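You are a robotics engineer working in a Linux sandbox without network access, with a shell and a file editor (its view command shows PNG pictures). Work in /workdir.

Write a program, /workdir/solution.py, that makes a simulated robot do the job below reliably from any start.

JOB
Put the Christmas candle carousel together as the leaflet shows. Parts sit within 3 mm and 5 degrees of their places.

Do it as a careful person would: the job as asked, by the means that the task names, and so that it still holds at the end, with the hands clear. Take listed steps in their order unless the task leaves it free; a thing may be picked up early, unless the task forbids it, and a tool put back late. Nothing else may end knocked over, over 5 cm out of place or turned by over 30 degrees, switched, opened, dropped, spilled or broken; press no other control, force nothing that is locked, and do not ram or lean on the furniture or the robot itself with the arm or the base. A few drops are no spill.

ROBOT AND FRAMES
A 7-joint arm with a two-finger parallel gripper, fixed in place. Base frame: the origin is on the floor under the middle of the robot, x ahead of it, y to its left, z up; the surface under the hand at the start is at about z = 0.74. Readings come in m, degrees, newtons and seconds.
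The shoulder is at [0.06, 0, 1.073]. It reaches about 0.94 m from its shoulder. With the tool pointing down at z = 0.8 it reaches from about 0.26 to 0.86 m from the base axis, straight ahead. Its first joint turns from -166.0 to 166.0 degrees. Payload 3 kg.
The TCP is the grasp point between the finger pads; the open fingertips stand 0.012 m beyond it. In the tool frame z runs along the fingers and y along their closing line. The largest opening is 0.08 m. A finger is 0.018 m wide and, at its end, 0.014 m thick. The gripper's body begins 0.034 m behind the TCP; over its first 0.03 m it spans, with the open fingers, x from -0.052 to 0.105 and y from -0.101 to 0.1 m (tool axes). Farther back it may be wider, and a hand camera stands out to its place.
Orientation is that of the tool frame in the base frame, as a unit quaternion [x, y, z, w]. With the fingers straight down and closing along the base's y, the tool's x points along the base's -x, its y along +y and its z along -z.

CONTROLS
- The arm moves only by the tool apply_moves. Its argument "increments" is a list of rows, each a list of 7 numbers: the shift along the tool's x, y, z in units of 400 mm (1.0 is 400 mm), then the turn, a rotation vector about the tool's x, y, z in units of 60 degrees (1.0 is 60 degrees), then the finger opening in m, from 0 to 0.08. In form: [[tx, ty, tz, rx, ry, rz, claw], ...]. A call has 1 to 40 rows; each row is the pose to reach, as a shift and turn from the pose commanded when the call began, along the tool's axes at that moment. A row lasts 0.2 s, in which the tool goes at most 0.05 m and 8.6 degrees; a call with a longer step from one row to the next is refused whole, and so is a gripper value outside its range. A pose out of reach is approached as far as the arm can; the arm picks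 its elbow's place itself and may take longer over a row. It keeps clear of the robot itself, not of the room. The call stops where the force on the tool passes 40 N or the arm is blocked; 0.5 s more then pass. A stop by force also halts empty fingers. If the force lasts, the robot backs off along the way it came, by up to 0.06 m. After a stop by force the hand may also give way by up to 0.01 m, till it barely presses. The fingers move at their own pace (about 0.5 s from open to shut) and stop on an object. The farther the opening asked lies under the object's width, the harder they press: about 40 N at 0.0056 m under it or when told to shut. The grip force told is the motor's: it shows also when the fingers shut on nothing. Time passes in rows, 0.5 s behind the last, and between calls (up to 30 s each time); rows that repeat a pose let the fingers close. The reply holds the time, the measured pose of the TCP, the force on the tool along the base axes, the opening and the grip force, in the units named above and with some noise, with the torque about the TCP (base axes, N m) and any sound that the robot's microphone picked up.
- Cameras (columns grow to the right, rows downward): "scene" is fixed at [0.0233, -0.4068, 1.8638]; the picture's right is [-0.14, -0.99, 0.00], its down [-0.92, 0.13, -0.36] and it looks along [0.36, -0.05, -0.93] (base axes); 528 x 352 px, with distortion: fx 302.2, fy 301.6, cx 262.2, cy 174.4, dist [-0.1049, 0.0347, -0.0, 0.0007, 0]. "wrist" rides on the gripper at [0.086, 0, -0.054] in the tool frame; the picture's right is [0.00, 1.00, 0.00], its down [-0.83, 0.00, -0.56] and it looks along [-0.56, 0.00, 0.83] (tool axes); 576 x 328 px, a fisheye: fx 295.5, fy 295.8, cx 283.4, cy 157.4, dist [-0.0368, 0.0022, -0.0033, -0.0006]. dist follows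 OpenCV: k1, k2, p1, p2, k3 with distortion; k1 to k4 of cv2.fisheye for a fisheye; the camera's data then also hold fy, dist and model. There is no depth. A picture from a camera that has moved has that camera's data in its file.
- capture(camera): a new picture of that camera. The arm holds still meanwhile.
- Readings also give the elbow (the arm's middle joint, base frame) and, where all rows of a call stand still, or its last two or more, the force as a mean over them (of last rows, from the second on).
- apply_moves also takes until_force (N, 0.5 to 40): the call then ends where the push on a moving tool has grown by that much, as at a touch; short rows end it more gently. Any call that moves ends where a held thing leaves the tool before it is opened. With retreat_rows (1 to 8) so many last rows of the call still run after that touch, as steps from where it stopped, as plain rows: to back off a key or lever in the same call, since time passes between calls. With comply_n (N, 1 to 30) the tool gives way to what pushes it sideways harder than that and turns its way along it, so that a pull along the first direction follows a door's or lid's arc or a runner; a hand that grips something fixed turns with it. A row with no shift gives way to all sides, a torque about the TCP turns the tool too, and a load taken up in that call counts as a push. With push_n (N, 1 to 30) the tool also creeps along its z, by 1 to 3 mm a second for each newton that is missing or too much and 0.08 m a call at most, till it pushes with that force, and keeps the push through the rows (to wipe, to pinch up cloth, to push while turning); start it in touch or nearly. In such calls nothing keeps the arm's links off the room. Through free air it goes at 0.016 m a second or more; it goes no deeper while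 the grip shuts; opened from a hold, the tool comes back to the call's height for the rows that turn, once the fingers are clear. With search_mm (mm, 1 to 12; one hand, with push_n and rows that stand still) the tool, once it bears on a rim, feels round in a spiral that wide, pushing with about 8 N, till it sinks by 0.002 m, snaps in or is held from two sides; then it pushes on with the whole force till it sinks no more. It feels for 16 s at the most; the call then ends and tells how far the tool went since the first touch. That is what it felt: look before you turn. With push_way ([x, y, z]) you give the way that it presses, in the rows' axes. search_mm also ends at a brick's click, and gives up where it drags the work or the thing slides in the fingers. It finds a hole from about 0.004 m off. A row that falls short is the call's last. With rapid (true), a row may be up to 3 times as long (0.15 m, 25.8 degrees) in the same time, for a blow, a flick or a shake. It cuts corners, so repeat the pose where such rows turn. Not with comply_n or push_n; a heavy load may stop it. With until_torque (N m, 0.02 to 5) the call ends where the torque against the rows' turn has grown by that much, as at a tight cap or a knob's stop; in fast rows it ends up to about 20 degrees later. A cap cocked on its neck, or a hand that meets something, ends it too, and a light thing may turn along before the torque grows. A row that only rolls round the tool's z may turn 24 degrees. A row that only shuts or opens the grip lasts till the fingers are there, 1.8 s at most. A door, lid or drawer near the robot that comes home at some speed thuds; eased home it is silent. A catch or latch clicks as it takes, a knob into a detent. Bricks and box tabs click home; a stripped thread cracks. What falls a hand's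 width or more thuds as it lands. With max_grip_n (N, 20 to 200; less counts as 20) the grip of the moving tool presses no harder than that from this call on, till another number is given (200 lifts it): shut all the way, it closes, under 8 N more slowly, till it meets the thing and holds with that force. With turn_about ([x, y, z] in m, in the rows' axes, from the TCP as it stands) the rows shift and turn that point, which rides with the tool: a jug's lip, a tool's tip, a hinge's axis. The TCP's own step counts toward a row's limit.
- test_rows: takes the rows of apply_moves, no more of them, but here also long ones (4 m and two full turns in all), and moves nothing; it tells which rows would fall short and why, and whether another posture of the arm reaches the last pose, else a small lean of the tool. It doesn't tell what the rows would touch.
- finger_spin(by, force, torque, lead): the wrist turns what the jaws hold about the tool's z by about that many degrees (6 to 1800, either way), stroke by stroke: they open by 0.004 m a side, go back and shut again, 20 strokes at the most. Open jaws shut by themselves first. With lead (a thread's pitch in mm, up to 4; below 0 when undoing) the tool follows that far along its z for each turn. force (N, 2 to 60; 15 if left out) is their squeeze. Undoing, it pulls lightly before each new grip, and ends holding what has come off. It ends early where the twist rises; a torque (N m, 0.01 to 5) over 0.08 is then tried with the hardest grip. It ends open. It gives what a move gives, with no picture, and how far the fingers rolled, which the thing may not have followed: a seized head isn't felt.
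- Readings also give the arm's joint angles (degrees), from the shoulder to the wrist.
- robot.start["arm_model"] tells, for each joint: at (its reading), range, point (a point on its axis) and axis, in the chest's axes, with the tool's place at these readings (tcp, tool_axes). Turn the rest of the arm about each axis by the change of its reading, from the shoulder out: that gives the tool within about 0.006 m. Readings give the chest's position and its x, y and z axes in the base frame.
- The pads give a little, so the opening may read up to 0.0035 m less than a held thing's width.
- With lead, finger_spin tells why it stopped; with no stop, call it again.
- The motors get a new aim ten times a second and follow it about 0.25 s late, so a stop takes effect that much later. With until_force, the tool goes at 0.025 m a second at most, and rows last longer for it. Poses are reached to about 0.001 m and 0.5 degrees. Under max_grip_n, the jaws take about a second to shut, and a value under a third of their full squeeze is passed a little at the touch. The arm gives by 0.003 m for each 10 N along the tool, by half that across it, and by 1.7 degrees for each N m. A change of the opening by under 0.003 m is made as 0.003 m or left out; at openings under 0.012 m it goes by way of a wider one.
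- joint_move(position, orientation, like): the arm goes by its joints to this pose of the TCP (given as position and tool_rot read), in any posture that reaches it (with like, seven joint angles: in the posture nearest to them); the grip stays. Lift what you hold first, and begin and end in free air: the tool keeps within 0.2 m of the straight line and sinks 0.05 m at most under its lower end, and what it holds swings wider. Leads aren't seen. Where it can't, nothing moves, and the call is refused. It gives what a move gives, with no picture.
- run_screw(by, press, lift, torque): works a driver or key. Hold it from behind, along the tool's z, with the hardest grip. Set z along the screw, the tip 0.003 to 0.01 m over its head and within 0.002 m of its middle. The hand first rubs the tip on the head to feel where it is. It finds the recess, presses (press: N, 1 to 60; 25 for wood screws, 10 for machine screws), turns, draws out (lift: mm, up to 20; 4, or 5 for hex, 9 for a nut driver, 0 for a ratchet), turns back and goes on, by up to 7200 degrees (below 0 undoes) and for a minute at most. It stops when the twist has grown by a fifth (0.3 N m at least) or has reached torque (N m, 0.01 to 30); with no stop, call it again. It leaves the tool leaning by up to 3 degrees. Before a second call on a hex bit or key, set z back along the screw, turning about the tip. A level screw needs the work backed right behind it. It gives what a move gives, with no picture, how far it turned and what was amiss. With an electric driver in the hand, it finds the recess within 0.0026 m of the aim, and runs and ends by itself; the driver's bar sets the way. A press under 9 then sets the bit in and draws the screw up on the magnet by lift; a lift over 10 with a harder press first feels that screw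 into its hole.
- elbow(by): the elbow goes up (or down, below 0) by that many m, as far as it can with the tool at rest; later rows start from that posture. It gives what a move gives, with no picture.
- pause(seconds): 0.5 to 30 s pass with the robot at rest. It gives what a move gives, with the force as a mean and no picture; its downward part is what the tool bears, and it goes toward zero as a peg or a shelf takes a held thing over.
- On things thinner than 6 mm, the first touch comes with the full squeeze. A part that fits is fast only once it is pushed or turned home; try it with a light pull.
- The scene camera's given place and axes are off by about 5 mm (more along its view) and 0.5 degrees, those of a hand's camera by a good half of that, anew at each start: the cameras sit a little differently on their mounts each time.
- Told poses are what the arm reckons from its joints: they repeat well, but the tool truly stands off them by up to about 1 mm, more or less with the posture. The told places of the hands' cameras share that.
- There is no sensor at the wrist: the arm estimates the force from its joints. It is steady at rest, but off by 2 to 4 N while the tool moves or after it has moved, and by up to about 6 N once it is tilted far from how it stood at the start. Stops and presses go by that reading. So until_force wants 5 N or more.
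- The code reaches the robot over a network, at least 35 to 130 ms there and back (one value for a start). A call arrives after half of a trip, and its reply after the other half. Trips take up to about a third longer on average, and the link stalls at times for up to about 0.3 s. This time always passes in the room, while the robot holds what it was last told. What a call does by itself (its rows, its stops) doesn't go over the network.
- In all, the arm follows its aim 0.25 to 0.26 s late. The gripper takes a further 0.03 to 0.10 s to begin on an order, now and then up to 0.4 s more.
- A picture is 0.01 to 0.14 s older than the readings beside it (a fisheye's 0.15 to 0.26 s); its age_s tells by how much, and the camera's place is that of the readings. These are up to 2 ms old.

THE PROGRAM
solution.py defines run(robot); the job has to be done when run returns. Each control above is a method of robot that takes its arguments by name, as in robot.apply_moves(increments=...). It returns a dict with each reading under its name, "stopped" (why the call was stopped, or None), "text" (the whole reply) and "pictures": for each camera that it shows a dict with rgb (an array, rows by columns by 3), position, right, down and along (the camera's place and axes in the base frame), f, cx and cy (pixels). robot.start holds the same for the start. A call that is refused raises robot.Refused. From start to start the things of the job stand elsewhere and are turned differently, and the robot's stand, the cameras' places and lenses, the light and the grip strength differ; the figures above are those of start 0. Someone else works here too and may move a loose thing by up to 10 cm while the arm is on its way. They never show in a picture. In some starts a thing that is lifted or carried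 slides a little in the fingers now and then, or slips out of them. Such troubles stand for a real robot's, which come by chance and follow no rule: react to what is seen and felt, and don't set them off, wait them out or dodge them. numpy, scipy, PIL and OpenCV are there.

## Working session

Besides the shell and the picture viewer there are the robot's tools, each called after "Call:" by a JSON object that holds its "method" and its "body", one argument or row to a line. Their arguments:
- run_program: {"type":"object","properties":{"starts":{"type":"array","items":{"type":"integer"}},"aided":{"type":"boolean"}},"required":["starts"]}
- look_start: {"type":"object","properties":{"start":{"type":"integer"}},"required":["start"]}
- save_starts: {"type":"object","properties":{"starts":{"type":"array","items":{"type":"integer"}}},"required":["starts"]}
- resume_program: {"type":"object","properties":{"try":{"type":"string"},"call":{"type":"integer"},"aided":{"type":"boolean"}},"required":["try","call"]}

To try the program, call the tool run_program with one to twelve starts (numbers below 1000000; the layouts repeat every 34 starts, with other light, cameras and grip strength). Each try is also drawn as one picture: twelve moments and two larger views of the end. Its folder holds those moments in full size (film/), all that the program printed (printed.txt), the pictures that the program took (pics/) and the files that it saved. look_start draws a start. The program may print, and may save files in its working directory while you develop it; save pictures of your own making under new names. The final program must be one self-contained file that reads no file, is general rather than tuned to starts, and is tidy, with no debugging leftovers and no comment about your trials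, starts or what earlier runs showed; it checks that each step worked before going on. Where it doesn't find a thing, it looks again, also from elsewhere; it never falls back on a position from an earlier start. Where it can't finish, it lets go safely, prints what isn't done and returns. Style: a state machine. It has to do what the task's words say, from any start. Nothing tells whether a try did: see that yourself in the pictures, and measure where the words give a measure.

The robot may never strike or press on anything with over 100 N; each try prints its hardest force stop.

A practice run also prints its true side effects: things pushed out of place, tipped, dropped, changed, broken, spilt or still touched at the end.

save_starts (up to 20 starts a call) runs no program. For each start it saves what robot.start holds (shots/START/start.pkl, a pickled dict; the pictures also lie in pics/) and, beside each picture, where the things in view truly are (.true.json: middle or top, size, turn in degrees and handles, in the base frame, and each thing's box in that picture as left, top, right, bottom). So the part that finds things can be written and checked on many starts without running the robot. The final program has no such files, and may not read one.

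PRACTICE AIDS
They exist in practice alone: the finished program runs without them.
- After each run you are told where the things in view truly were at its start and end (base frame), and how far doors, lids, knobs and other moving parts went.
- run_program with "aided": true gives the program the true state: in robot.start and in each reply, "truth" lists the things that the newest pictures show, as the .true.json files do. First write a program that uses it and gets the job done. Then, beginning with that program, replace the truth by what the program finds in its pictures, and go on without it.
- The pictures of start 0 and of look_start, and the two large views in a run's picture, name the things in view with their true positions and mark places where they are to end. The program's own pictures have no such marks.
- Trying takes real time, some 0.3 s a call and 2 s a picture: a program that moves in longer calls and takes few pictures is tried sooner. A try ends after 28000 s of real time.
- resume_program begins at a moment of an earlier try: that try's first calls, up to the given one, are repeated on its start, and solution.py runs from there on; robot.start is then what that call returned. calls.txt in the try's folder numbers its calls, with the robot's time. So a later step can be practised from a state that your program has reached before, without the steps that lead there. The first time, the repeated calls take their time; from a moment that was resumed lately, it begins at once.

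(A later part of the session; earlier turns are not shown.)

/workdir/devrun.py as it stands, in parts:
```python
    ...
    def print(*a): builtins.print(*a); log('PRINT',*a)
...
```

```bash
cd /workdir && sed -n 390,790p solution.py
```

```text
        self.size = np.array(self.rgb.shape[1::-1])
        self.focal = np.array([picture["f"], picture.get("fy", picture["f"])])
        self.middle = np.array([picture["cx"], picture["cy"]])
        self.dist = np.array(picture.get("dist", np.zeros(5)), float)
        self.fisheye = picture.get("model") == "fisheye"
        self.camera = self.told(picture) if camera is None else camera
        self.tool, self.opening, self.table = tool, opening, table
        tone = tones(cv2.blur(self.rgb, (3, 3))[::3, ::3]).reshape(-1, 3)
        cloth = tone[(tone[:, 0] < -0.1) & (tone[:, 1] > 0.02) & (tone[:, 1] - tone[:, 0] > 0.27)]
        self.cloth = np.median(cloth, 0) if len(cloth) > 200 else USUAL_CLOTH
        self.hand = [] if tool is None else [Body("hand", fingers_shape(opening, margin), tool)]

    def labels(self):
        """The colour class of each pixel; HAND where nothing of the room shows."""
        tone = tones(cv2.GaussianBlur(self.rgb, (3, 3), 0.6)) - self.cloth
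        costs = [np.sum(((tone - mean) / spread) ** 2, -1) + 2 * np.log(spread).sum()
                 for mean, spread in zip(PAINT_MEAN[:HOLE], PAINT_SPREAD)]
        labels = np.argmin(costs, 0).astype(np.uint8)
        pixels = pixel_grid((0, 0), self.size, 4) + 1.5
        hidden = ~self.shows(pixels, 1) | (cast(self.hand, self.eye, self.rays(pixels))[2] >= 0)
        hidden = hidden.reshape(-1, (self.size[0] + 3) // 4).repeat(4, 0).repeat(4, 1)
        labels[hidden[:self.size[1], :self.size[0]]] = HAND
        labels[[0, -1]] = labels[:, [0, -1]] = HAND
        return labels

    def cells(self, pixels):
        """Rows and columns of pixels; those outside the picture fall on its rim."""
        cells = np.clip(pixels + 0.5, 0, self.size - 1).astype(int)
        return cells[..., 1], cells[..., 0]

    def cover(self, body, others=(), most=1500):
        """Pixels where the body should show, and its colours there."""
        corners = self.project(place(body.pose, body.shape.points[::7]))
        low, high = np.clip([corners.min(0) - 1, corners.max(0) + 2], 0, self.size).astype(int)
        pixels = pixel_grid(low, high, 1 + int(np.sqrt(np.prod(high - low) / most)))
        _, colour, index = cast([body, *others], self.eye, self.rays(pixels))
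        return pixels[index == 0], colour[index == 0]

    @staticmethod
    def told(picture):
        axes = np.array([picture["right"], picture["down"], picture["along"]], float).T
        return pose(picture["position"], Rotation.from_matrix(axes).as_matrix())

    @property
    def eye(self):
        return self.camera[:3, 3]

    def lens(self, points):
        """Pixels of points given in the camera's frame."""
        x, y, z, k = points[..., 0], points[..., 1], points[..., 2], self.dist
        if self.fisheye:
            r = np.hypot(x, y) + 1e-12
            a = np.minimum(np.arctan2(r, z), 1.5)
            s = a * a
            scale = a * (1 + s * (k[0] + s * (k[1] + s * (k[2] + s * k[3])))) / r
            return np.stack([x * scale, y * scale], -1) * self.focal + self.middle
        z = np.maximum(z, 0.5 * np.hypot(x, y) + 1e-9)
        x, y = x / z, y / z
        s = x * x + y * y
        scale = 1 + s * (k[0] + s * (k[1] + s * k[4]))
        return np.stack([x * scale + 2 * k[2] * x * y + k[3] * (s + 2 * x * x),
                         y * scale + k[2] * (s + 2 * y * y) + 2 * k[3] * x * y], -1) * self.focal + self.middle

    def project(self, points):
        return self.lens(local(self.camera, points))

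    def rays(self, pixels):
        ideal = (pixels - self.middle) / self.focal
        for _ in range(6):
            r = np.linalg.norm(ideal, axis=-1, keepdims=True) + 1e-12
            a = r if self.fisheye else np.arctan(r)
            rays = np.concatenate([ideal * np.sin(a) / r, np.cos(a)], -1)
            ideal = ideal + 1.08 * (pixels - self.lens(rays)) / self.focal
        return rays @ self.camera[:3, :3].T

    def on_level(self, pixels, height):
        rays = self.rays(pixels)
        return self.eye + rays * (height - self.eye[2]) / np.minimum(rays[..., 2:], -1e-3)

    def shows(self, pixels, margin=2):
        inside = np.all((pixels > margin) & (pixels < self.size - 1 - margin), -1)
        if self.fisheye:
            inside &= np.linalg.norm((pixels - self.middle) / self.focal, axis=-1) < 1.02
        return inside

    def sample(self, pixels):
        flat = np.asarray(pixels, np.float32).reshape(-1, 2)
        padded = np.vstack([flat, np.zeros((1024 - len(flat) % 1024, 2), np.float32)]).reshape(-1, 1024, 2)
        rgb = cv2.remap(self.rgb, padded, None, cv2.INTER_LINEAR, borderMode=cv2.BORDER_REPLICATE)
        return rgb.reshape(-1, 3)[:len(flat)].reshape(np.shape(pixels)[:-1] + (3,))

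    def likeness(self, rgb, colour):
        """From 0 to 1: how well these pixel values suit a colour class."""
        gap = (tones(rgb) - self.cloth - PAINT_MEAN[colour]) / PAINT_SPREAD[colour]
        return 1 / (1 + (np.sum(gap * gap, -1) / 8) ** 2)


# ---------------------------------------------------------------- fitting shapes to edges

BLUR, FACETS = 0.4, 0.3 * MM
Edges = namedtuple("Edges", "points normals outward pixels found")


def visible_edges(view, body, others):
    """Outline points of a body with one colour on one side and another on the other."""
    points, tangents = body.shape.outline(local(body.pose, view.eye))
    pixels = view.project(place(body.pose, points))
    along = view.project(place(body.pose, points + 1e-4 * tangents)) - pixels
    normals = unit(along)[:, ::-1] * (1, -1)
    depth = np.linalg.norm(place(body.pose, points) - view.eye, axis=1)
    index = np.flatnonzero(view.shows(pixels, 5) & (np.linalg.norm(along, axis=1) * depth > 3e-5 * view.focal[0]))
    ray = unit(place(body.pose, points[index]) - view.eye)
    step = view.rays(pixels[index] + normals[index]) - view.rays(pixels[index])

    def probe(bodies, offsets):
        found = cast(bodies, view.eye, unit(np.vstack([ray + offset * step for offset in offsets])))
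        return (item.reshape(len(offsets), -1) for item in found)

    hit, colour, _ = probe([body], (-0.03, 0.03))
    keep = (colour[0] != colour[1]) & (np.abs(hit.min(0) - depth[index]) < 2.5 * MM)
    index, ray, step = index[keep], ray[keep], step[keep]
    hit, colour, _ = probe({body, *others, *view.hand}, (-1.8, -0.03, 0.03, 1.8))
    colour[(colour == GREEN) & (inset(view.table, view.on_level(pixels[index], TABLE)) < 0.01)] = OTHER
    keep = (colour[0] == colour[1]) & (colour[1] != colour[2]) & (colour[2] == colour[3]) & (colour.max(0) != HAND)
    keep &= hit[1:3].min(0) > depth[index] - 2.5 * MM
    index, behind = index[keep], hit[1:3, keep] > depth[index[keep]] + 2.5 * MM
    return points[index], normals[index], 1.0 * behind[1] - behind[0], pixels[index], colour[1, keep], colour[2, keep]


def match_edges(view, body, others, reach):
    """Looks up to `reach` pixels across each expected edge for the change between its two colours."""
    points, normals, outward, pixels, before, after = visible_edges(view, body, others)
    if not len(points):
        return Edges(points, normals, outward, pixels, np.zeros(0))
    offsets = np.arange(-int(2 * reach) - 6, int(2 * reach) + 7) * 0.5
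    line = pixels[:, None] + offsets[:, None] * normals[:, None]
    side = 0.7 * normals[:, None, ::-1] * (1, -1)
    profile = (view.sample(line - side) + view.sample(line + side)) / 2
    first, second = (profile[:, :-10] + profile[:, 2:-8]) / 2, (profile[:, 8:-2] + profile[:, 10:]) / 2
    light = profile ** 2 / (2 * profile.mean((1, 2), keepdims=True) + 1)
    slope = light[:, 6:-4] + light[:, 7:-3] - light[:, 4:-6] - light[:, 3:-7]
    offsets, rows = offsets[5:-5], np.arange(len(points))
    suits = 1.0
    for rgb, own, across in ((first, before[:, None], after[:, None]), (second, after[:, None], before[:, None])):
        suits = suits * np.where(own == OTHER, 1 - 0.8 * view.likeness(rgb, across), view.likeness(rgb, own))
    strength = np.linalg.norm(slope, axis=-1)
    peak = (strength[:, 1:-1] >= strength[:, :-2]) & (strength[:, 1:-1] >= strength[:, 2:])
    score = (np.sqrt(strength) * suits * np.exp(-0.5 * (offsets / reach) ** 2))[:, 1:-1] * peak
    best = score.argmax(1) + 1
    left, top, right = (strength[rows, best + k] for k in (-1, 0, 1))
    offset = offsets[best] + np.clip(0.25 * (right - left) / (2 * top - left - right + 1e-6), -0.3, 0.3)
    found = np.clip(2.5 * suits[rows, best] - 0.25, 0, 1) * np.clip(top / 30 - 0.2, 0, 1) * peak[rows, best - 1]
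    return Edges(points, normals, outward, pixels + offset[:, None] * normals, found)


def edge_terms(view, body, edges):
    """Pixel errors across the edges, and their slopes for a twist of the body's anchor and of the camera."""
    seen = local(view.camera, place(body.pose, edges.points))
    pixels = view.lens(seen)
    error = np.sum((pixels - edges.pixels) * edges.normals, 1)
    slope = np.stack([np.sum((view.lens(seen + 1e-5 * axis) - pixels) * edges.normals, 1) for axis in (X, Y, Z)], 1) / 1e-5
    own = slope @ view.camera[:3, :3].T @ (body.pose @ body.anchor)[:3, :3]
    return error, np.hstack([own, np.cross(local(body.anchor, edges.points), own), -slope, -np.cross(seen, slope)])


def views_of(body, views, count=5):
    """The nearest views that have the body in them."""
    points = place(body.pose, body.shape.points[::23])
    near = [view for view in views if view.shows(view.project(points)).mean() > 0.35]
    return sorted(near, key=lambda view: np.linalg.norm(view.eye - body.centre))[:count]


def fit(views, bodies, others, reaches, mount_slack=FIRM, lead=0):
    """Moves the bodies, and the camera on its mount, till the edges meet those in the pictures. Gives the camera's move.

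    The search begins `lead` slacks away from the expected poses."""
    starts, cameras = [body.pose for body in bodies], [view.camera for view in views]
    slacks = np.array([body.slack for body in bodies] + [mount_slack]) * SLACK_UNITS
    stiffness, twists = slacks.ravel() ** -2, lead * slacks

    def apply():
        for body, start, vector in zip(bodies, starts, twists):
            body.pose = body.nudged(start, twist(vector))
        for view, camera in zip(views, cameras):
            view.camera = camera @ twist(twists[-1])

    apply()
    for reach in reaches:
        matches = [(number, view, match_edges(view, body, others, reach))
                   for number, body in enumerate(bodies) for view in views_of(body, views)]
        for scale in (0.5, 0.25, 0.15):
            normal, pull = np.diag(stiffness), stiffness * twists.ravel()
            for number, view, edges in matches:
                error, slopes = edge_terms(view, bodies[number], edges)
                weight = edges.found / (1 + (error / (scale * reach + 0.1)) ** 2) * 25 / (1 + len(error) / 80)
                block = np.r_[6 * number:6 * number + 6, -6:0]
                # Blur makes a whole outline look wider or narrower; that share of the error moves nothing.
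                swell = weight * edges.outward
                weighted = slopes.T * weight - np.outer(slopes.T @ swell, swell) / (swell @ edges.outward + BLUR ** -2)
                normal[np.ix_(block, block)] += weighted @ slopes
                pull[block] += weighted @ error
            twists -= np.linalg.solve(normal, pull).reshape(-1, 6)
            apply()
    return twist(twists[-1])


def evidence(views, body, others):
    """How many of the body's edge points the pictures show where they should be, and how many they should show."""
    met, expected = 0.0, 0
    for view in views_of(body, views):
        edges = match_edges(view, body, others, 2.5)
        error, _ = edge_terms(view, body, edges)
        swells = np.linspace(-FACETS, FACETS, 5)[:, None] * view.focal[0] / np.linalg.norm(view.eye - body.centre)
        met += np.max(np.exp(-0.5 * (error - swells * edges.outward) ** 2) @ edges.found)
        expected += len(error)
    return met, expected


def agreement(views, body, others):
    met, expected = evidence(views, body, others)
    return met / (expected + 6)


def refit(views, body, others, enough=0.75, tries=8):
    """Fits a body from its expected pose and, till the agreement is enough, from poses round it. Gives the best agreement."""
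    expected, random = body.pose, np.random.default_rng(0)
    best, quality = expected, -1.0
    for attempt in range(tries):
        body.pose = expected
        fit(views, [body], others, (12, 6, 3, 2) if attempt else (6, 3, 2), lead=1.2 * random.normal(size=6) * (attempt > 1))
        result = agreement(views, body, others)
        if result > quality + 0.02:
            best, quality = body.pose, result
        if attempt and quality > enough:
            break
    body.pose = best
    return quality


def likenesses(view, pixels):
    """For each pixel: how well it suits each colour class."""
    return view.likeness(view.sample(pixels)[:, None], np.minimum(np.arange(HAND + 1), OTHER))


def is_gone(views, body, others):
    """Whether the pictures show the body's place, but neither its edges nor its colours."""
    gain, count = 0.0, 0
    for view in views_of(body, views):
        rest = [other for other in (*others, *view.hand) if other is not body]
        pixels, own = view.cover(body, rest)
        behind, suits = cast(rest, view.eye, view.rays(pixels))[1], likenesses(view, pixels)
        rows = np.flatnonzero((own != behind) & (np.maximum(own, behind) < OTHER) & view.shows(pixels))
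        gain, count = gain + np.sum(suits[rows, own[rows]] - 2 * suits[rows, behind[rows]]), count + len(rows)
    return count > 40 and gain < 0 and agreement(views, body, others) < 0.4


def best_move(views, movers, others, moves):
    """Of several moves of some bodies, the first of those after which their colours suit the pictures best."""
    random, scores = np.random.default_rng(0), np.linspace(1, 0, len(moves))
    points = np.vstack([place(body.pose, body.shape.points) for body in movers])
    points = np.vstack([place(move, random.choice(points, 1 + 3000 // len(moves))) for move in moves])
    for view in views:
        pixels = view.project(points)
        pixels = pixels[view.shows(pixels)]
        rays, suits = view.rays(pixels), likenesses(view, pixels)
        depth, behind, _ = cast([body for body in (*others, *view.hand) if body not in movers], view.eye, rays)
        for number, move in enumerate(moves):
            hit, own, _ = cast(movers, local(move, view.eye), rays @ move[:3, :3])
            scores[number] += suits[np.arange(len(rays)), np.where(hit < depth, own, behind)].sum()
    return moves[scores.argmax()]


# ---------------------------------------------------------------- finding things

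LEVEL, TUMBLED = (5, 5, 0.6, 0.1, 0.1, 8), (4, 4, 4, 10, 10, 8)
# The least agreement for a thing to count as seen: in plain view, with parts on it, in the shade of others.
FOUND, LADEN, SHADED = 0.45, 0.33, 0.22
COUNTS = {name: 1 for name in SHAPES} | {"post": 4, "candle": 4, "singer": 2, "vane": 6}
PERIODS = {"leaflet": 360, "base": 90, "vane rack": 360, "post rack": 360, "turntable": 120, "hub": 60, "cross": 90, "vane": 360}

# Roll and pitch in degrees, and mm above the table, of the ways in which things are laid out, and in which they lie after a fall.
RESTS = {name: [(0, 0, 0)] for name in SHAPES} | {
    "post": [(0, 0, 6), (0, 0, 0)],
    "candle": [(0, 0, 6), (0, 0, 0)],
    "vane": [(-38, 9, 0), (0, 4, 9), (89, -11, 0), (-89, -11, 0), (172, 0, 0), (-25, -5, 8)],
}
FALLS = {
    "turntable": [(0, 106, 0), (0, 0, 22)],
    "hub": [(0, 90, 0), (180, 0, 0)],
    "post": [(0, 90.6, 0), (0, 90.6, 18), (0, 0, 18)],
    "candle": [(0, 90, 0), (0, 90, 18), (0, 0, 18)],
    "singer": [(0, 96.6, 0), (0, 96.6, 18), (0, 0, 18), (0, 0, 28)],
    "snowman": [(0, 96.8, 0), (0, 96.8, 18), (0, 0, 18), (0, 0, 28)],
}


def resting(shape, roll, pitch, height):
    axes = turn(Y, pitch) @ turn(X, roll)
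    return pose((0, 0, TABLE + height * MM - (shape.points @ axes[2]).min()), axes)


def settled(body):
    """The body's pose with the exact tilt and height of the rest that it is near."""
    frame = body.pose
    if body.name not in PERIODS and abs(frame[2, 2]) < 0.9:
        frame = frame @ pose(axes=turn(Z, heading(-frame[2, :2])))
    for rest in RESTS[body.name] + FALLS.get(body.name, []):
        exact = resting(body.shape, *rest)
        if angle(frame[2, :3], exact[2, :3]) < 5:
            frame = turned_about(frame, body.centre, swing(frame[:3, :3] @ exact[2, :3], Z))
            rise = place(exact, body.shape.centre)[2] - body.centre[2]
            if abs(rise) < 2.8 * MM:
                return shifted(frame, rise * Z)
    return frame


def choose_side(views, vane, others):
    """A vane's sides look alike. Lying flat it stands on its tab if there is room; on its edge it shows the tab."""
    sides = sorted((vane.pose, vane.pose @ BLADE @ UPENDED @ inverse(BLADE)), key=lambda frame: -frame[2, 2])
    if sides[0][2, 2] > 0.5:
        vane.pose = sides[0] if place(sides[0], vane.shape.points)[:, 2].min() > TABLE - 7 * MM else sides[1]
    else:
        rest = [other for other in others if other is not vane]
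        vane.pose = max(sides, key=lambda frame: agreement(views, Body(vane.name, vane.shape, frame), rest))


def choose_end(views, candle, others):
    """A lying candle's ends look alike from afar; turns it end for end where that fits better."""
    rest = [other for other in others if other is not candle]
    turned = Body(candle.name, candle.shape, candle.pose @ shifted(UPENDED, 2 * candle.shape.centre), candle.slack)
    if refit(views, turned, rest, tries=3) > agreement(views, candle, rest) + 0.03:
        candle.pose = turned.pose


def spread_out(points, count):
    """Indices of some points that lie far apart, beginning with the first."""
    chosen, gaps = [0], np.full(len(points), np.inf)
    while len(chosen) < min(count, len(points)):
        gaps = np.minimum(gaps, np.linalg.norm(points - points[chosen[-1]], axis=1))
        chosen.append(gaps.argmax())
    return chosen


@functools.cache
def probes(shape):
    """Points inside a shape with their colours, and points just outside it."""
    if shape is SHAPES["leaflet"]:
        rim = [(0, 0), (0, -1), (0, 1)] + [(0, y) for y in np.linspace(-0.9, 0.9, 12)]
        rim += itertools.product(np.linspace(0.02, 0.1, 6), (-1, 1))
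        inner, outer = (np.array([(up + gap) * turn(Y, -60)[:, 0] + y * (0.211 - gap) * Y for up, y in rim])
                        for gap in (0.008, -0.012))
        return inner, np.full(len(rim), WHITE), outer
    margin = 4 * MM + shape.radius / 40
    points = np.random.default_rng(0).uniform(shape.low - 2 * margin, shape.high + 2 * margin, (60000, 3))
    gaps, colours = shape.distance(points)
    inner = np.flatnonzero((gaps < -0.15 * margin) & (colours < HOLE))
    inner = inner[shape.cast(100 * Z, unit(points[inner] - 100 * Z))[1] != HOLE]
    inner = inner[np.argsort(np.linalg.norm(points[inner] - points[inner].mean(0), axis=1) + 5 * gaps[inner])]
    chosen = list(inner[spread_out(points[inner], 36)])
    for colour in set(colours[inner]) - {colours[inner[0]]}:
        rare = inner[colours[inner] == colour]
        chosen += list(rare[spread_out(points[rare], 6)])
    outer = points[(gaps > margin) & (gaps < 1.4 * margin)]
    return points[chosen], colours[chosen], outer[spread_out(outer, 36)]


def table_top(views):
    """Corners of the part of the table cloth that the views show."""
    spots = np.insert(pixel_grid((-1.5, -1.5), (1.495, 1.495), 0.01), 2, TABLE, 1)
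    green = np.any([view.labels[view.cells(view.project(spots))] == GREEN for view in views], 0)
    green = cv2.morphologyEx(green.reshape(300, 300).astype(np.uint8), cv2.MORPH_OPEN, np.ones((5, 5), np.uint8))
    _, patches = cv2.connectedComponents(cv2.dilate(green, np.ones((15, 15), np.uint8)))
    largest = np.bincount(patches.ravel(), green.ravel()).argmax()
    return cv2.boxPoints(cv2.minAreaRect(spots[((patches == largest) & (green > 0)).ravel(), :2].astype(np.float32)))


def inset(corners, points):
    """How far points lie within a rectangle, seen from above."""
    inward = unit(np.roll(corners, -1, 0) - corners)
    return (np.asarray(points)[..., :2] @ inward.T - np.sum(corners * inward, 1)).min(-1)


class Search:
    """Finds things in a set of views by the colours that the things already known leave unexplained."""

    def __init__(self, views, known, table, rim):
        self.views, self.known, self.table = views, [], table
        self.labels = [view.labels.copy() for view in views]
        self.random = np.random.default_rng(0)
        for view, labels in zip(views, self.labels):
            pixels = pixel_grid((0, 0), view.size, 1)
            beyond = view.cells(pixels[inset(table, view.on_level(pixels, TABLE)) < rim])
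            labels[beyond] = np.where(labels[beyond] == GREEN, GREEN, HAND)
        for body in known:
            self.explain(body)

    def explain(self, body):
        self.known.append(body)
        for view, labels in zip(self.views, self.labels):
            pixels, colours = view.cover(body, most=1e9)
```

```bash
cd /workdir && grep -nE "\blog\(|#dev|notes|SKIP|truth|open\(|RESUME" solution.py | grep -v "np\.log" ; awk 'length>130' solution.py | wc -l; python3 -m pyflakes solution.py 2>&1 | head; python3 - <<'E'
import re,ast
s=open('/workdir/solution.py').read(); t=ast.parse(s)
names=set()
for n in ast.walk(t):
    if isinstance(n,(ast.FunctionDef,ast.ClassDef)): names.add(n.name)
    if isinstance(n,ast.Name) and isinstance(n.ctx,ast.Store): names.add(n.id)
    if isinstance(n,ast.Attribute) and isinstance(n.ctx,ast.Store): names.add(n.attr)
print([n for n in names if len(re.findall(r'\b'+n+r'\b',s))<2])
E
```

```text
356:# Mean and spread of log(red / green), log(green / blue) and log(brightness), the table cloth being zero.
0
python3.13: No module named pyflakes
[]
```

Call:
{"method": "run_program", "body": {
  "starts": [170,171,172,173,174,175,176,177,178,179,180,181]
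}}

```text
start 170: the program ran to its end; ended at 1151 s after 660 calls; force stops 0; side effects: none; picture: runs/035_start170/film.png
truly, at the start (base frame, m): carousel base middle [0.402, -0.488, 0.777], turned 25.0 degrees; carousel turntable middle [0.094, -0.784, 0.814], turned -127.0 degrees; snowman figure middle [0.095, -0.615, 0.766], turned 5.0 degrees; carol singer figure middle [0.263, -0.793, 0.769], turned 83.0 degrees; carol singer figure middle [0.202, -0.527, 0.769], turned -59.0 degrees; carousel post middle [0.296, -0.635, 0.805], turned -138.0 degrees; small candle middle [0.258, -0.593, 0.782], turned -138.0 degrees; carousel post middle [0.259, -0.668, 0.805], turned -138.0 degrees; small candle middle [0.221, -0.627, 0.782], turned -138.0 degrees; carousel post middle [0.222, -0.702, 0.805], turned -138.0 degrees; small candle middle [0.184, -0.66, 0.782], turned -138.0 degrees; carousel post middle [0.185, -0.735, 0.805], turned -138.0 degrees; small candle middle [0.147, -0.694, 0.782], turned -138.0 degrees; carousel cross middle [0.541, -0.11, 0.745], turned 21.0 degrees; fan hub middle [0.438, -0.213, 0.751], turned -120.0 degrees; fan vane middle [0.73, -0.041, 0.747], turned -85.0 degrees
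truly, at the end (base frame, m): carousel base middle [0.402, -0.488, 0.777], turned 25.0 degrees; carousel turntable middle [0.402, -0.488, 0.836], turned 46.0 degrees; carol singer figure middle [0.373, -0.497, 0.797], turned -135.0 degrees; carol singer figure middle [0.424, -0.509, 0.797], turned 76.0 degrees; carousel post middle [0.344, -0.467, 0.817], turned 55.0 degrees; small candle middle [0.477, -0.454, 0.794], turned -39.0 degrees; carousel post middle [0.423, -0.43, 0.817], turned 6.0 degrees; small candle middle [0.367, -0.413, 0.794], turned 71.0 degrees; carousel post middle [0.46, -0.51, 0.817], turned -88.0 degrees; small candle middle [0.327, -0.524, 0.794], turned 160.0 degrees; carousel post middle [0.381, -0.547, 0.817], turned -114.0 degrees; small candle middle [0.437, -0.563, 0.794], turned -97.0 degrees; carousel cross middle [0.402, -0.489, 0.868], turned 25.0 degrees; fan hub middle [0.402, -0.488, 0.908], turned -164.0 degrees; fan vane middle [0.449, -0.533, 0.919], turned -44.0 degrees; fan vane middle [0.464, -0.47, 0.919], turned 16.0 degrees

start 171: the program ran to its end; ended at 1184 s after 685 calls; force stops 0; side effects: none; picture: runs/035_start171/film.png
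truly, at the start (base frame, m): carousel base middle [0.351, 0.281, 0.777], turned -46.0 degrees; carousel turntable middle [0.725, 0.03, 0.814], turned -8.0 degrees; snowman figure middle [0.763, 0.206, 0.766], turned -141.0 degrees; carol singer figure middle [0.536, 0.111, 0.769], turned 160.0 degrees; carol singer figure middle [0.483, 0.131, 0.769], turned 127.0 degrees; carousel post middle [0.605, 0.291, 0.805], turned -50.0 degrees; small candle middle [0.562, 0.254, 0.782], turned -50.0 degrees; carousel post middle [0.637, 0.253, 0.805], turned -50.0 degrees; small candle middle [0.594, 0.216, 0.782], turned -50.0 degrees; carousel post middle [0.669, 0.214, 0.805], turned -50.0 degrees; small candle middle [0.626, 0.178, 0.782], turned -50.0 degrees; carousel post middle [0.702, 0.176, 0.805], turned -50.0 degrees; small candle middle [0.659, 0.14, 0.782], turned -50.0 degrees; carousel cross middle [0.062, 0.609, 0.745], turned -149.0 degrees; fan hub middle [0.242, 0.5, 0.751], turned -40.0 degrees; fan vane middle [0.097, 0.47, 0.747], turned -159.0 degrees
truly, at the end (base frame, m): carousel base middle [0.37, 0.3, 0.777], turned -45.0 degrees; carousel turntable middle [0.369, 0.3, 0.836], turned -90.0 degrees; snowman figure middle [0.384, 0.326, 0.794], turned -50.0 degrees; carol singer figure middle [0.339, 0.299, 0.797], turned 37.0 degrees; carol singer figure middle [0.384, 0.274, 0.797], turned 73.0 degrees; carousel post middle [0.369, 0.238, 0.817], turned -140.0 degrees; small candle middle [0.311, 0.242, 0.794], turned -30.0 degrees; carousel post middle [0.307, 0.3, 0.817], turned -177.0 degrees; small candle middle [0.311, 0.359, 0.794], turned 98.0 degrees; carousel post middle [0.37, 0.362, 0.817], turned 18.0 degrees; carousel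 cross middle [0.37, 0.3, 0.868], turned 134.0 degrees; fan hub middle [0.37, 0.3, 0.908], turned -73.0 degrees; fan vane middle [0.306, 0.314, 0.919], turned 167.0 degrees; fan vane middle [0.35, 0.362, 0.919], turned 107.0 degrees; fan vane middle [0.325, 0.252, 0.919], turned -133.0 degrees; fan vane middle [0.389, 0.237, 0.919], turned -73.0 degrees

start 172: the program ran to its end; ended at 1332 s after 758 calls; force stops 0; side effects: none; picture: runs/035_start172/film.png
truly, at the start (base frame, m): carousel base middle [0.38, 0.381, 0.777], turned -47.0 degrees; carousel turntable middle [0.674, 0.265, 0.814], turned 132.0 degrees; snowman figure middle [0.314, 0.239, 0.766], turned -88.0 degrees; carol singer figure middle [0.489, 0.046, 0.769], turned -159.0 degrees; carol singer figure middle [0.645, 0.119, 0.769], turned 148.0 degrees; carousel post middle [0.496, 0.28, 0.805], turned -35.0 degrees; small candle middle [0.464, 0.235, 0.782], turned -35.0 degrees; carousel post middle [0.537, 0.251, 0.805], turned -35.0 degrees; small candle middle [0.504, 0.206, 0.782], turned -35.0 degrees; carousel post middle [0.578, 0.223, 0.805], turned -35.0 degrees; small candle middle [0.545, 0.177, 0.782], turned -35.0 degrees; carousel post middle [0.618, 0.194, 0.805], turned -35.0 degrees; small candle middle [0.586, 0.148, 0.782], turned -35.0 degrees; carousel cross middle [0.162, 0.452, 0.745], turned 148.0 degrees; fan hub middle [0.383, 0.621, 0.751], turned -97.0 degrees; fan vane middle [0.118, 0.713, 0.758], turned 156.0 degrees
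truly, at the end (base frame, m): carousel base middle [0.38, 0.381, 0.777], turned -47.0 degrees; carousel turntable middle [0.38, 0.381, 0.836], turned 43.0 degrees; snowman figure middle [0.389, 0.409, 0.794], turned -4.0 degrees; carol singer figure middle [0.351, 0.375, 0.797], turned 85.0 degrees; carol singer figure middle [0.401, 0.359, 0.797], turned 101.0 degrees; carousel post middle [0.378, 0.319, 0.817], turned -54.0 degrees; small candle middle [0.32, 0.324, 0.794], turned -162.0 degrees; carousel post middle [0.318, 0.383, 0.817], turned 172.0 degrees; small candle middle [0.324, 0.442, 0.794], turned 96.0 degrees; carousel post middle [0.442, 0.379, 0.817], turned -12.0 degrees; small candle middle [0.441, 0.437, 0.794], turned -2.0 degrees; carousel post middle [0.383, 0.443, 0.817], turned 15.0 degrees; small candle middle [0.437, 0.321, 0.794], turned -82.0 degrees; carousel cross middle [0.381, 0.382, 0.868], turned 133.0 degrees; fan hub middle [0.38, 0.381, 0.908], turned -123.0 degrees; fan vane middle [0.35, 0.439, 0.919], turned 117.0 degrees

start 173: the program ran to its end; ended at 1315 s after 753 calls; force stops 0; side effects: none; picture: runs/035_start173/film.png
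truly, at the start (base frame, m): carousel base middle [0.413, 0.347, 0.777], turned -37.0 degrees; carousel turntable middle [0.312, 0.186, 0.814], turned 53.0 degrees; snowman figure middle [0.517, 0.004, 0.766], turned -9.0 degrees; carol singer figure middle [0.539, 0.113, 0.769], turned 92.0 degrees; carol singer figure middle [0.707, 0.032, 0.769], turned -134.0 degrees; carousel post middle [0.588, 0.287, 0.805], turned -44.0 degrees; small candle middle [0.55, 0.247, 0.782], turned -44.0 degrees; carousel post middle [0.624, 0.253, 0.805], turned -44.0 degrees; small candle middle [0.586, 0.212, 0.782], turned -44.0 degrees; carousel post middle [0.661, 0.218, 0.805], turned -44.0 degrees; small candle middle [0.622, 0.178, 0.782], turned -44.0 degrees; carousel post middle [0.697, 0.183, 0.805], turned -44.0 degrees; small candle middle [0.658, 0.143, 0.782], turned -44.0 degrees; carousel cross middle [0.111, 0.495, 0.745], turned -44.0 degrees; fan hub middle [0.236, 0.42, 0.751], turned -13.0 degrees; fan vane middle [-0.029, 0.584, 0.747], turned 61.0 degrees
truly, at the end (base frame, m): carousel base middle [0.413, 0.347, 0.777], turned -37.0 degrees; carousel turntable middle [0.413, 0.346, 0.836], turned -83.0 degrees; snowman figure middle [0.425, 0.374, 0.794], turned 99.0 degrees; carol singer figure middle [0.431, 0.322, 0.797], turned 106.0 degrees; small candle middle [0.363, 0.281, 0.794], turned 8.0 degrees; small candle middle [0.346, 0.397, 0.794], turned 102.0 degrees; carousel post middle [0.422, 0.285, 0.817], turned -91.0 degrees; carousel post middle [0.404, 0.408, 0.817], turned 25.0 degrees; carousel cross middle [0.414, 0.347, 0.868], turned -127.0 degrees; fan hub middle [0.413, 0.346, 0.908], turned -67.0 degrees; fan vane middle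 [0.439, 0.286, 0.919], turned -67.0 degrees; fan vane middle [0.374, 0.294, 0.919], turned -127.0 degrees; fan vane middle [0.478, 0.339, 0.919], turned -7.0 degrees; fan vane middle [0.387, 0.406, 0.919], turned 113.0 degrees; fan vane middle [0.452, 0.398, 0.919], turned 53.0 degrees; fan vane middle [0.348, 0.354, 0.919], turned 173.0 degrees
pick: stopped in row 5: the held thing left the tool; the commanded pose is now the measured one
recover: the candle has left the fingers

start 174: the program ran to its end; ended at 1432 s after 834 calls; force stops 1, the hardest at 40 N; side effects: none; picture: runs/035_start174/film.png
truly, at the start (base frame, m): carousel base middle [0.53, 0.446, 0.777], turned -137.0 degrees; carousel turntable middle [0.555, 0.212, 0.814], turned -46.0 degrees; snowman figure middle [0.749, 0.098, 0.766], turned -143.0 degrees; carol singer figure middle [0.642, 0.141, 0.769], turned 40.0 degrees; carol singer figure middle [0.815, 0.19, 0.769], turned 25.0 degrees; carousel post middle [0.738, 0.423, 0.805], turned -56.0 degrees; small candle middle [0.692, 0.392, 0.782], turned -56.0 degrees; carousel post middle [0.766, 0.382, 0.805], turned -56.0 degrees; small candle middle [0.719, 0.351, 0.782], turned -56.0 degrees; carousel post middle [0.794, 0.34, 0.805], turned -56.0 degrees; small candle middle [0.747, 0.309, 0.782], turned -56.0 degrees; carousel post middle [0.821, 0.298, 0.805], turned -56.0 degrees; small candle middle [0.774, 0.267, 0.782], turned -56.0 degrees; carousel cross middle [0.195, 0.651, 0.745], turned -49.0 degrees; fan hub middle [0.335, 0.551, 0.751], turned -169.0 degrees; fan vane middle [0.222, 0.47, 0.747], turned -70.0 degrees
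truly, at the end (base frame, m): carousel base middle [0.53, 0.446, 0.777], turned -137.0 degrees; carousel turntable middle [0.53, 0.446, 0.836], turned -151.0 degrees; snowman figure middle [0.515, 0.472, 0.794], turned 15.0 degrees; carol singer figure middle [0.515, 0.42, 0.797], turned -85.0 degrees; carol singer figure middle [0.56, 0.445, 0.797], turned 116.0 degrees; small candle middle [0.587, 0.385, 0.794], turned -92.0 degrees; carousel post middle [0.532, 0.508, 0.817], turned -143.0 degrees; carousel post middle [0.528, 0.384, 0.817], turned 89.0 degrees; small candle middle [0.474, 0.506, 0.794], turned 111.0 degrees; carousel post middle [0.468, 0.448, 0.817], turned -106.0 degrees; small candle middle [0.469, 0.389, 0.794], turned -31.0 degrees; carousel cross middle [0.531, 0.446, 0.868], turned -137.0 degrees; fan hub middle [0.53, 0.446, 0.908], turned 180.0 degrees; fan vane middle [0.563, 0.389, 0.919], turned -60.0 degrees; fan vane middle [0.497, 0.389, 0.919], turned -120.0 degrees; fan vane middle [0.465, 0.446, 0.919], turned 180.0 degrees
approach: the vane is not where it was

start 175: the program ran to its end; ended at 1282 s after 712 calls; force stops 0; side effects: none; picture: runs/035_start175/film.png
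truly, at the start (base frame, m): carousel base middle [0.446, 0.31, 0.777], turned -43.0 degrees; carousel turntable middle [0.529, 0.027, 0.814], turned 70.0 degrees; snowman figure middle [0.601, -0.066, 0.766], turned 117.0 degrees; carol singer figure middle [0.821, 0.09, 0.769], turned -168.0 degrees; carol singer figure middle [0.668, 0.018, 0.769], turned 162.0 degrees; carousel post middle [0.664, 0.261, 0.805], turned -41.0 degrees; small candle middle [0.627, 0.219, 0.782], turned -41.0 degrees; carousel post middle [0.701, 0.228, 0.805], turned -41.0 degrees; small candle middle [0.664, 0.186, 0.782], turned -41.0 degrees; carousel post middle [0.739, 0.196, 0.805], turned -41.0 degrees; small candle middle [0.702, 0.153, 0.782], turned -41.0 degrees; carousel post middle [0.777, 0.163, 0.805], turned -41.0 degrees; small candle middle [0.74, 0.12, 0.782], turned -41.0 degrees; carousel cross middle [0.161, 0.471, 0.745], turned 141.0 degrees; fan hub middle [0.538, 0.442, 0.751], turned -83.0 degrees; fan vane middle [0.1, 0.6, 0.749], turned 70.0 degrees
truly, at the end (base frame, m): carousel base middle [0.446, 0.31, 0.777], turned -43.0 degrees; carousel turntable middle [0.446, 0.31, 0.836], turned 34.0 degrees; carol singer figure middle [0.459, 0.337, 0.797], turned -11.0 degrees; carol singer figure middle [0.416, 0.309, 0.797], turned 47.0 degrees; carousel post middle [0.383, 0.308, 0.817], turned 151.0 degrees; small candle middle [0.385, 0.367, 0.794], turned -104.0 degrees; carousel post middle [0.448, 0.248, 0.817], turned -87.0 degrees; small candle middle [0.389, 0.249, 0.794], turned 2.0 degrees; carousel post middle [0.443, 0.373, 0.817], turned 30.0 degrees; carousel post middle [0.508, 0.313, 0.817], turned -9.0 degrees; carousel cross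 middle [0.446, 0.311, 0.868], turned 47.0 degrees; fan hub middle [0.446, 0.31, 0.908], turned -71.0 degrees; fan vane middle [0.51, 0.298, 0.919], turned -11.0 degrees; fan vane middle [0.402, 0.261, 0.919], turned -131.0 degrees; fan vane middle [0.424, 0.372, 0.919], turned 109.0 degrees; fan vane middle [0.467, 0.249, 0.919], turned -71.0 degrees

start 176: the program ran to its end; ended at 1135 s after 664 calls; force stops 0; side effects: none; picture: runs/035_start176/film.png
truly, at the start (base frame, m): carousel base middle [0.537, 0.307, 0.777], turned 134.0 degrees; carousel turntable middle [0.374, 0.214, 0.814], turned -133.0 degrees; snowman figure middle [0.617, 0.039, 0.766], turned -30.0 degrees; carol singer figure middle [0.593, 0.119, 0.769], turned 34.0 degrees; carol singer figure middle [0.901, 0.061, 0.769], turned 60.0 degrees; carousel post middle [0.755, 0.242, 0.805], turned -43.0 degrees; small candle middle [0.716, 0.201, 0.782], turned -43.0 degrees; carousel post middle [0.791, 0.207, 0.805], turned -43.0 degrees; small candle middle [0.753, 0.166, 0.782], turned -43.0 degrees; carousel post middle [0.828, 0.173, 0.805], turned -43.0 degrees; small candle middle [0.789, 0.132, 0.782], turned -43.0 degrees; carousel post middle [0.864, 0.139, 0.805], turned -43.0 degrees; small candle middle [0.826, 0.098, 0.782], turned -43.0 degrees; carousel cross middle [0.249, 0.474, 0.745], turned 137.0 degrees; fan hub middle [0.278, 0.305, 0.751], turned -162.0 degrees; fan vane middle [0.112, 0.535, 0.747], turned 85.0 degrees
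truly, at the end (base frame, m): carousel base middle [0.537, 0.308, 0.777], turned 134.0 degrees; carousel turntable middle [0.537, 0.307, 0.836], turned 120.0 degrees; snowman figure middle [0.537, 0.278, 0.794], turned -136.0 degrees; carol singer figure middle [0.511, 0.322, 0.797], turned 179.0 degrees; carol singer figure middle [0.563, 0.322, 0.797], turned -159.0 degrees; carousel post middle [0.537, 0.246, 0.817], turned -121.0 degrees; small candle middle [0.48, 0.367, 0.794], turned 89.0 degrees; carousel post middle [0.538, 0.37, 0.817], turned 24.0 degrees; small candle middle [0.596, 0.365, 0.794], turned 17.0 degrees; carousel post middle [0.599, 0.307, 0.817], turned -11.0 degrees; small candle middle [0.477, 0.25, 0.794], turned -15.0 degrees; carousel post middle [0.475, 0.309, 0.817], turned -73.0 degrees; small candle middle [0.595, 0.248, 0.794], turned 102.0 degrees; carousel cross middle [0.537, 0.308, 0.868], turned 134.0 degrees; fan hub middle [0.537, 0.307, 0.908], turned 164.0 degrees; fan vane middle [0.49, 0.262, 0.919], turned -136.0 degrees

start 177: the program ran to its end; ended at 1233 s after 695 calls; force stops 0; side effects: none; picture: runs/035_start177/film.png
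truly, at the start (base frame, m): carousel base middle [0.605, 0.376, 0.777], turned -39.0 degrees; carousel turntable middle [0.527, 0.179, 0.814], turned -30.0 degrees; snowman figure middle [0.876, 0.014, 0.766], turned -147.0 degrees; carol singer figure middle [0.716, 0.072, 0.769], turned 87.0 degrees; carol singer figure middle [0.866, 0.266, 0.769], turned 54.0 degrees; carousel post middle [0.745, 0.262, 0.805], turned -53.0 degrees; small candle middle [0.701, 0.228, 0.782], turned -53.0 degrees; carousel post middle [0.775, 0.222, 0.805], turned -53.0 degrees; small candle middle [0.731, 0.188, 0.782], turned -53.0 degrees; carousel post middle [0.806, 0.182, 0.805], turned -53.0 degrees; small candle middle [0.761, 0.148, 0.782], turned -53.0 degrees; carousel post middle [0.836, 0.142, 0.805], turned -53.0 degrees; small candle middle [0.791, 0.108, 0.782], turned -53.0 degrees; carousel cross middle [0.257, 0.529, 0.745], turned 37.0 degrees; fan hub middle [0.414, 0.452, 0.751], turned -46.0 degrees; fan vane middle [0.331, 0.727, 0.762], turned 45.0 degrees
truly, at the end (base frame, m): carousel base middle [0.605, 0.376, 0.777], turned -39.0 degrees; carousel turntable middle [0.605, 0.376, 0.836], turned -174.0 degrees; snowman figure middle [0.602, 0.406, 0.794], turned 85.0 degrees; carol singer figure middle [0.581, 0.359, 0.797], turned 24.0 degrees; carousel post middle [0.543, 0.369, 0.817], turned 83.0 degrees; small candle middle [0.657, 0.441, 0.794], turned 6.0 degrees; carousel post middle [0.612, 0.314, 0.817], turned -90.0 degrees; small candle middle [0.554, 0.311, 0.794], turned -163.0 degrees; carousel post middle [0.599, 0.437, 0.817], turned 21.0 degrees; carousel post middle [0.667, 0.383, 0.817], turned 1.0 degrees; small candle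 middle [0.541, 0.428, 0.794], turned 112.0 degrees; carousel cross middle [0.605, 0.376, 0.868], turned -39.0 degrees; fan hub middle [0.605, 0.376, 0.908], turned -73.0 degrees; fan vane middle [0.65, 0.424, 0.919], turned 47.0 degrees; fan vane middle [0.561, 0.329, 0.919], turned -133.0 degrees; fan vane middle [0.669, 0.362, 0.919], turned -13.0 degrees

start 178: the program ran to its end; ended at 1163 s after 661 calls; force stops 0; side effects: none; picture: runs/035_start178/film.png
truly, at the start (base frame, m): carousel base middle [0.49, -0.019, 0.777], turned -97.0 degrees; carousel turntable middle [0.407, -0.24, 0.814], turned 89.0 degrees; snowman figure middle [0.571, -0.401, 0.766], turned 154.0 degrees; carol singer figure middle [0.398, -0.346, 0.769], turned 43.0 degrees; carol singer figure middle [0.425, -0.48, 0.769], turned 11.0 degrees; carousel post middle [0.638, -0.188, 0.805], turned -97.0 degrees; small candle middle [0.583, -0.181, 0.782], turned -97.0 degrees; carousel post middle [0.632, -0.238, 0.805], turned -97.0 degrees; small candle middle [0.576, -0.231, 0.782], turned -97.0 degrees; carousel post middle [0.626, -0.288, 0.805], turned -97.0 degrees; small candle middle [0.57, -0.281, 0.782], turned -97.0 degrees; carousel post middle [0.619, -0.337, 0.805], turned -97.0 degrees; small candle middle [0.564, -0.33, 0.782], turned -97.0 degrees; carousel cross middle [0.357, 0.355, 0.745], turned -92.0 degrees; fan hub middle [0.321, -0.1, 0.751], turned 47.0 degrees; fan vane middle [0.603, 0.485, 0.747], turned -162.0 degrees
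truly, at the end (base frame, m): carousel base middle [0.49, -0.019, 0.777], turned -97.0 degrees; carousel turntable middle [0.49, -0.019, 0.836], turned -7.0 degrees; snowman figure middle [0.518, -0.007, 0.794], turned -124.0 degrees; carol singer figure middle [0.486, -0.048, 0.797], turned -47.0 degrees; carousel post middle [0.442, -0.057, 0.817], turned -82.0 degrees; small candle middle [0.408, -0.009, 0.794], turned -93.0 degrees; carousel post middle [0.452, 0.03, 0.817], turned 128.0 degrees; small candle middle [0.501, 0.064, 0.794], turned 37.0 degrees; carousel post middle [0.539, 0.02, 0.817], turned -33.0 degrees; small candle middle [0.48, -0.101, 0.794], turned -128.0 degrees; carousel post middle [0.529, -0.067, 0.817], turned -63.0 degrees; carousel cross middle [0.491, -0.019, 0.868], turned -97.0 degrees; fan hub middle [0.49, -0.019, 0.908], turned 130.0 degrees; fan vane middle [0.532, -0.069, 0.919], turned -50.0 degrees; fan vane middle [0.448, 0.031, 0.919], turned 130.0 degrees; fan vane middle [0.554, -0.007, 0.919], turned 10.0 degrees

start 179: the program ran to its end; ended at 1574 s after 908 calls; force stops 0; side effects: none; picture: runs/035_start179/film.png
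truly, at the start (base frame, m): carousel base middle [0.324, -0.463, 0.777], turned -54.0 degrees; carousel turntable middle [0.117, -0.346, 0.814], turned 64.0 degrees; snowman figure middle [0.041, -0.51, 0.766], turned -23.0 degrees; carol singer figure middle [0.225, -0.631, 0.769], turned 177.0 degrees; carol singer figure middle [0.185, -0.676, 0.769], turned 169.0 degrees; carousel post middle [0.164, -0.585, 0.805], turned -142.0 degrees; small candle middle [0.13, -0.541, 0.782], turned -142.0 degrees; carousel post middle [0.124, -0.616, 0.805], turned -142.0 degrees; small candle middle [0.09, -0.572, 0.782], turned -142.0 degrees; carousel post middle [0.085, -0.646, 0.805], turned -142.0 degrees; small candle middle [0.051, -0.602, 0.782], turned -142.0 degrees; carousel post middle [0.045, -0.677, 0.805], turned -142.0 degrees; small candle middle [0.011, -0.633, 0.782], turned -142.0 degrees; carousel cross middle [0.413, -0.056, 0.745], turned 43.0 degrees; fan hub middle [0.332, -0.125, 0.751], turned -29.0 degrees; fan vane middle [0.573, 0.01, 0.747], turned 106.0 degrees
truly, at the end (base frame, m): carousel base middle [0.325, -0.463, 0.777], turned -54.0 degrees; carousel turntable middle [0.324, -0.463, 0.836], turned -82.0 degrees; carol singer figure middle [0.295, -0.467, 0.797], turned 61.0 degrees; carol singer figure middle [0.343, -0.486, 0.797], turned -177.0 degrees; carousel post middle [0.263, -0.454, 0.817], turned -116.0 degrees; small candle middle [0.275, -0.396, 0.794], turned 90.0 degrees; carousel post middle [0.386, -0.472, 0.817], turned -72.0 degrees; small candle middle [0.391, -0.414, 0.794], turned -8.0 degrees; carousel post middle [0.334, -0.401, 0.817], turned 27.0 degrees; small candle middle [0.258, -0.512, 0.794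], turned -180.0 degrees; small candle middle [0.374, -0.529, 0.794], turned -86.0 degrees; carousel cross middle [0.325, -0.463, 0.868], turned -53.0 degrees; fan hub middle [0.324, -0.463, 0.908], turned -53.0 degrees; fan vane middle [0.389, -0.455, 0.919], turned 7.0 degrees; fan vane middle [0.363, -0.515, 0.919], turned -53.0 degrees; fan vane middle [0.286, -0.41, 0.919], turned 127.0 degrees
carry: the held thing left the tool; the commanded pose is now the measured one
recover: the singer has left the fingers

start 180: the program ran to its end; ended at 1247 s after 736 calls; force stops 0; side effects: none; picture: runs/035_start180/film.png
truly, at the start (base frame, m): carousel base middle [0.541, -0.098, 0.777], turned 83.0 degrees; carousel turntable middle [0.455, -0.391, 0.814], turned -44.0 degrees; snowman figure middle [0.387, -0.245, 0.766], turned 103.0 degrees; carol singer figure middle [0.451, -0.279, 0.769], turned -126.0 degrees; carol singer figure middle [0.609, -0.555, 0.769], turned 86.0 degrees; carousel post middle [0.729, -0.302, 0.805], turned -112.0 degrees; small candle middle [0.677, -0.281, 0.782], turned -112.0 degrees; carousel post middle [0.71, -0.349, 0.805], turned -112.0 degrees; small candle middle [0.658, -0.328, 0.782], turned -112.0 degrees; carousel post middle [0.691, -0.395, 0.805], turned -112.0 degrees; small candle middle [0.639, -0.374, 0.782], turned -112.0 degrees; carousel post middle [0.673, -0.441, 0.805], turned -112.0 degrees; small candle middle [0.621, -0.42, 0.782], turned -112.0 degrees; carousel cross middle [0.367, 0.304, 0.745], turned -93.0 degrees; fan hub middle [0.48, 0.337, 0.751], turned -99.0 degrees; fan vane middle [0.729, 0.388, 0.747], turned 1.0 degrees
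truly, at the end (base frame, m): carousel base middle [0.541, -0.098, 0.777], turned 83.0 degrees; carousel turntable middle [0.541, -0.098, 0.836], turned -158.0 degrees; snowman figure middle [0.529, -0.07, 0.794], turned -101.0 degrees; carol singer figure middle [0.522, -0.121, 0.797], turned 135.0 degrees; carol singer figure middle [0.57, -0.102, 0.797], turned -134.0 degrees; carousel post middle [0.503, -0.049, 0.817], turned 70.0 degrees; small candle middle [0.458, -0.087, 0.794], turned -92.0 degrees; carousel post middle [0.492, -0.136, 0.817], turned -139.0 degrees; small candle middle [0.552, -0.016, 0.794], turned -137.0 degrees; carousel post middle [0.59, -0.06, 0.817], turned -27.0 degrees; carousel post middle [0.579, -0.147, 0.817], turned -61.0 degrees; small candle middle [0.624, -0.108, 0.794], turned -42.0 degrees; carousel cross middle [0.541, -0.098, 0.868], turned 173.0 degrees; fan hub middle [0.541, -0.098, 0.908], turned -128.0 degrees; fan vane middle [0.501, -0.149, 0.919], turned -128.0 degrees; fan vane middle [0.605, -0.107, 0.919], turned -8.0 degrees
approach: the candle is not where it was

start 181: the program ran to its end; ended at 1169 s after 699 calls; force stops 0; side effects: none; picture: runs/035_start181/film.png
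truly, at the start (base frame, m): carousel base middle [0.487, 0.339, 0.777], turned -44.0 degrees; carousel turntable middle [0.553, 0.07, 0.814], turned -152.0 degrees; snowman figure middle [0.324, 0.262, 0.766], turned 119.0 degrees; carol singer figure middle [0.478, 0.151, 0.769], turned -89.0 degrees; carol singer figure middle [0.639, 0.134, 0.769], turned -102.0 degrees; carousel post middle [0.735, 0.289, 0.805], turned -54.0 degrees; small candle middle [0.69, 0.256, 0.782], turned -54.0 degrees; carousel post middle [0.765, 0.249, 0.805], turned -54.0 degrees; small candle middle [0.719, 0.216, 0.782], turned -54.0 degrees; carousel post middle [0.794, 0.209, 0.805], turned -54.0 degrees; small candle middle [0.749, 0.176, 0.782], turned -54.0 degrees; carousel post middle [0.824, 0.168, 0.805], turned -54.0 degrees; small candle middle [0.779, 0.135, 0.782], turned -54.0 degrees; carousel cross middle [0.15, 0.5, 0.745], turned -35.0 degrees; fan hub middle [0.298, 0.408, 0.751], turned -130.0 degrees; fan vane middle [0.142, 0.78, 0.747], turned -125.0 degrees
truly, at the end (base frame, m): carousel base middle [0.487, 0.339, 0.777], turned -44.0 degrees; carousel turntable middle [0.488, 0.338, 0.836], turned 153.0 degrees; snowman figure middle [0.457, 0.337, 0.794], turned -32.0 degrees; carol singer figure middle [0.504, 0.313, 0.797], turned 176.0 degrees; carol singer figure middle [0.501, 0.365, 0.797], turned 39.0 degrees; carousel post middle [0.425, 0.337, 0.817], turned 76.0 degrees; small candle middle [0.43, 0.279, 0.794], turned -180.0 degrees; carousel post middle [0.55, 0.34, 0.817], turned -4.0 degrees; small candle middle [0.428, 0.396, 0.794], turned 100.0 degrees; carousel post middle [0.489, 0.276, 0.817], turned -90.0 degrees; carousel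 post middle [0.486, 0.401, 0.817], turned 30.0 degrees; small candle middle [0.544, 0.399, 0.794], turned 10.0 degrees; carousel cross middle [0.487, 0.338, 0.868], turned -133.0 degrees; fan hub middle [0.488, 0.339, 0.908], turned 166.0 degrees; fan vane middle [0.443, 0.292, 0.919], turned -134.0 degrees; fan vane middle [0.424, 0.354, 0.919], turned 166.0 degrees
approach: the turntable is not where it was
```

```bash
cd /workdir && cp solution.py tmp/solution_035.py && cat ends.py && python3 ends.py 35; ls runs/035_start174; grep -n -iE "force|stop" runs/035_start174/calls.txt | grep -v until_force | head -5; sed -n 1,5p runs/035_start174/calls.txt | cut -c1-250
```

```text
"""python3 ends.py RUN : the two last wrist pictures of each start, cropped round the carousel"""
from dev import *
r=int(sys.argv[1]); ims=[]
for s in starts_of(r):
    j=jobat(r,s,9999); cs=sorted(caps(r,s))[-2:]; base=j.bench.named('base')[0]; j.held=None
    for c in cs:
        v=viewat(r,s,c,j); pts=np.array([base.position+0.125*toward(a)+h*Z for a in range(0,360,30) for h in (0,0.18)]); px=v.project(pts)
        lo,hi=px.min(0),px.max(0); m=(lo+hi)/2; h=(hi-lo).max()/2
        im=draw(v,[],300/(2*h),(*(m-h),*(m+h))); cv2.putText(im,str(s),(4,18),0,0.6,(0,255,255),2); ims.append(im)
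sheet(ims,6)
calls.txt
film
film.png
pics
printed.txt
solution.py
1 0.9 s apply_moves
2 2.8 s joint_move
3 3.8 s pause
4 3.9 s capture
5 5.6 s joint_moveTraceback (most recent call last):
  File "/workdir/ends.py", line 5, in <module>
    j=jobat(r,s,9999); cs=sorted(caps(r,s))[-2:]; base=j.bench.named('base')[0]; j.held=None
  File "/workdir/dev.py", line 51, in jobat
    f=[x for x in sorted(glob.glob(rundir(r,s)+f'/states/*{name}.pkl'),key=lambda x:(os.path.basename(x)[:4],os.path.getmtime(x))) if int(os.path.basename(x)[:4])<=call][-1]
      ~~~~~~~~~~~~~~~~~~~~~~~~~~~~~~~~~~~~~~~~~~~~~~~~~~~~~~~~~~~~~~~~~~~~~~~~~~~~~~~~~~~~~~~~~~~~~~~~~~~~~~~~~~~~~~~~~~~~~~~~~~~~~~~~~~~~~~~~~~~~~~~~~~~~~~~~~~~~~~~~~~~^^^^
IndexError: list index out of range
```

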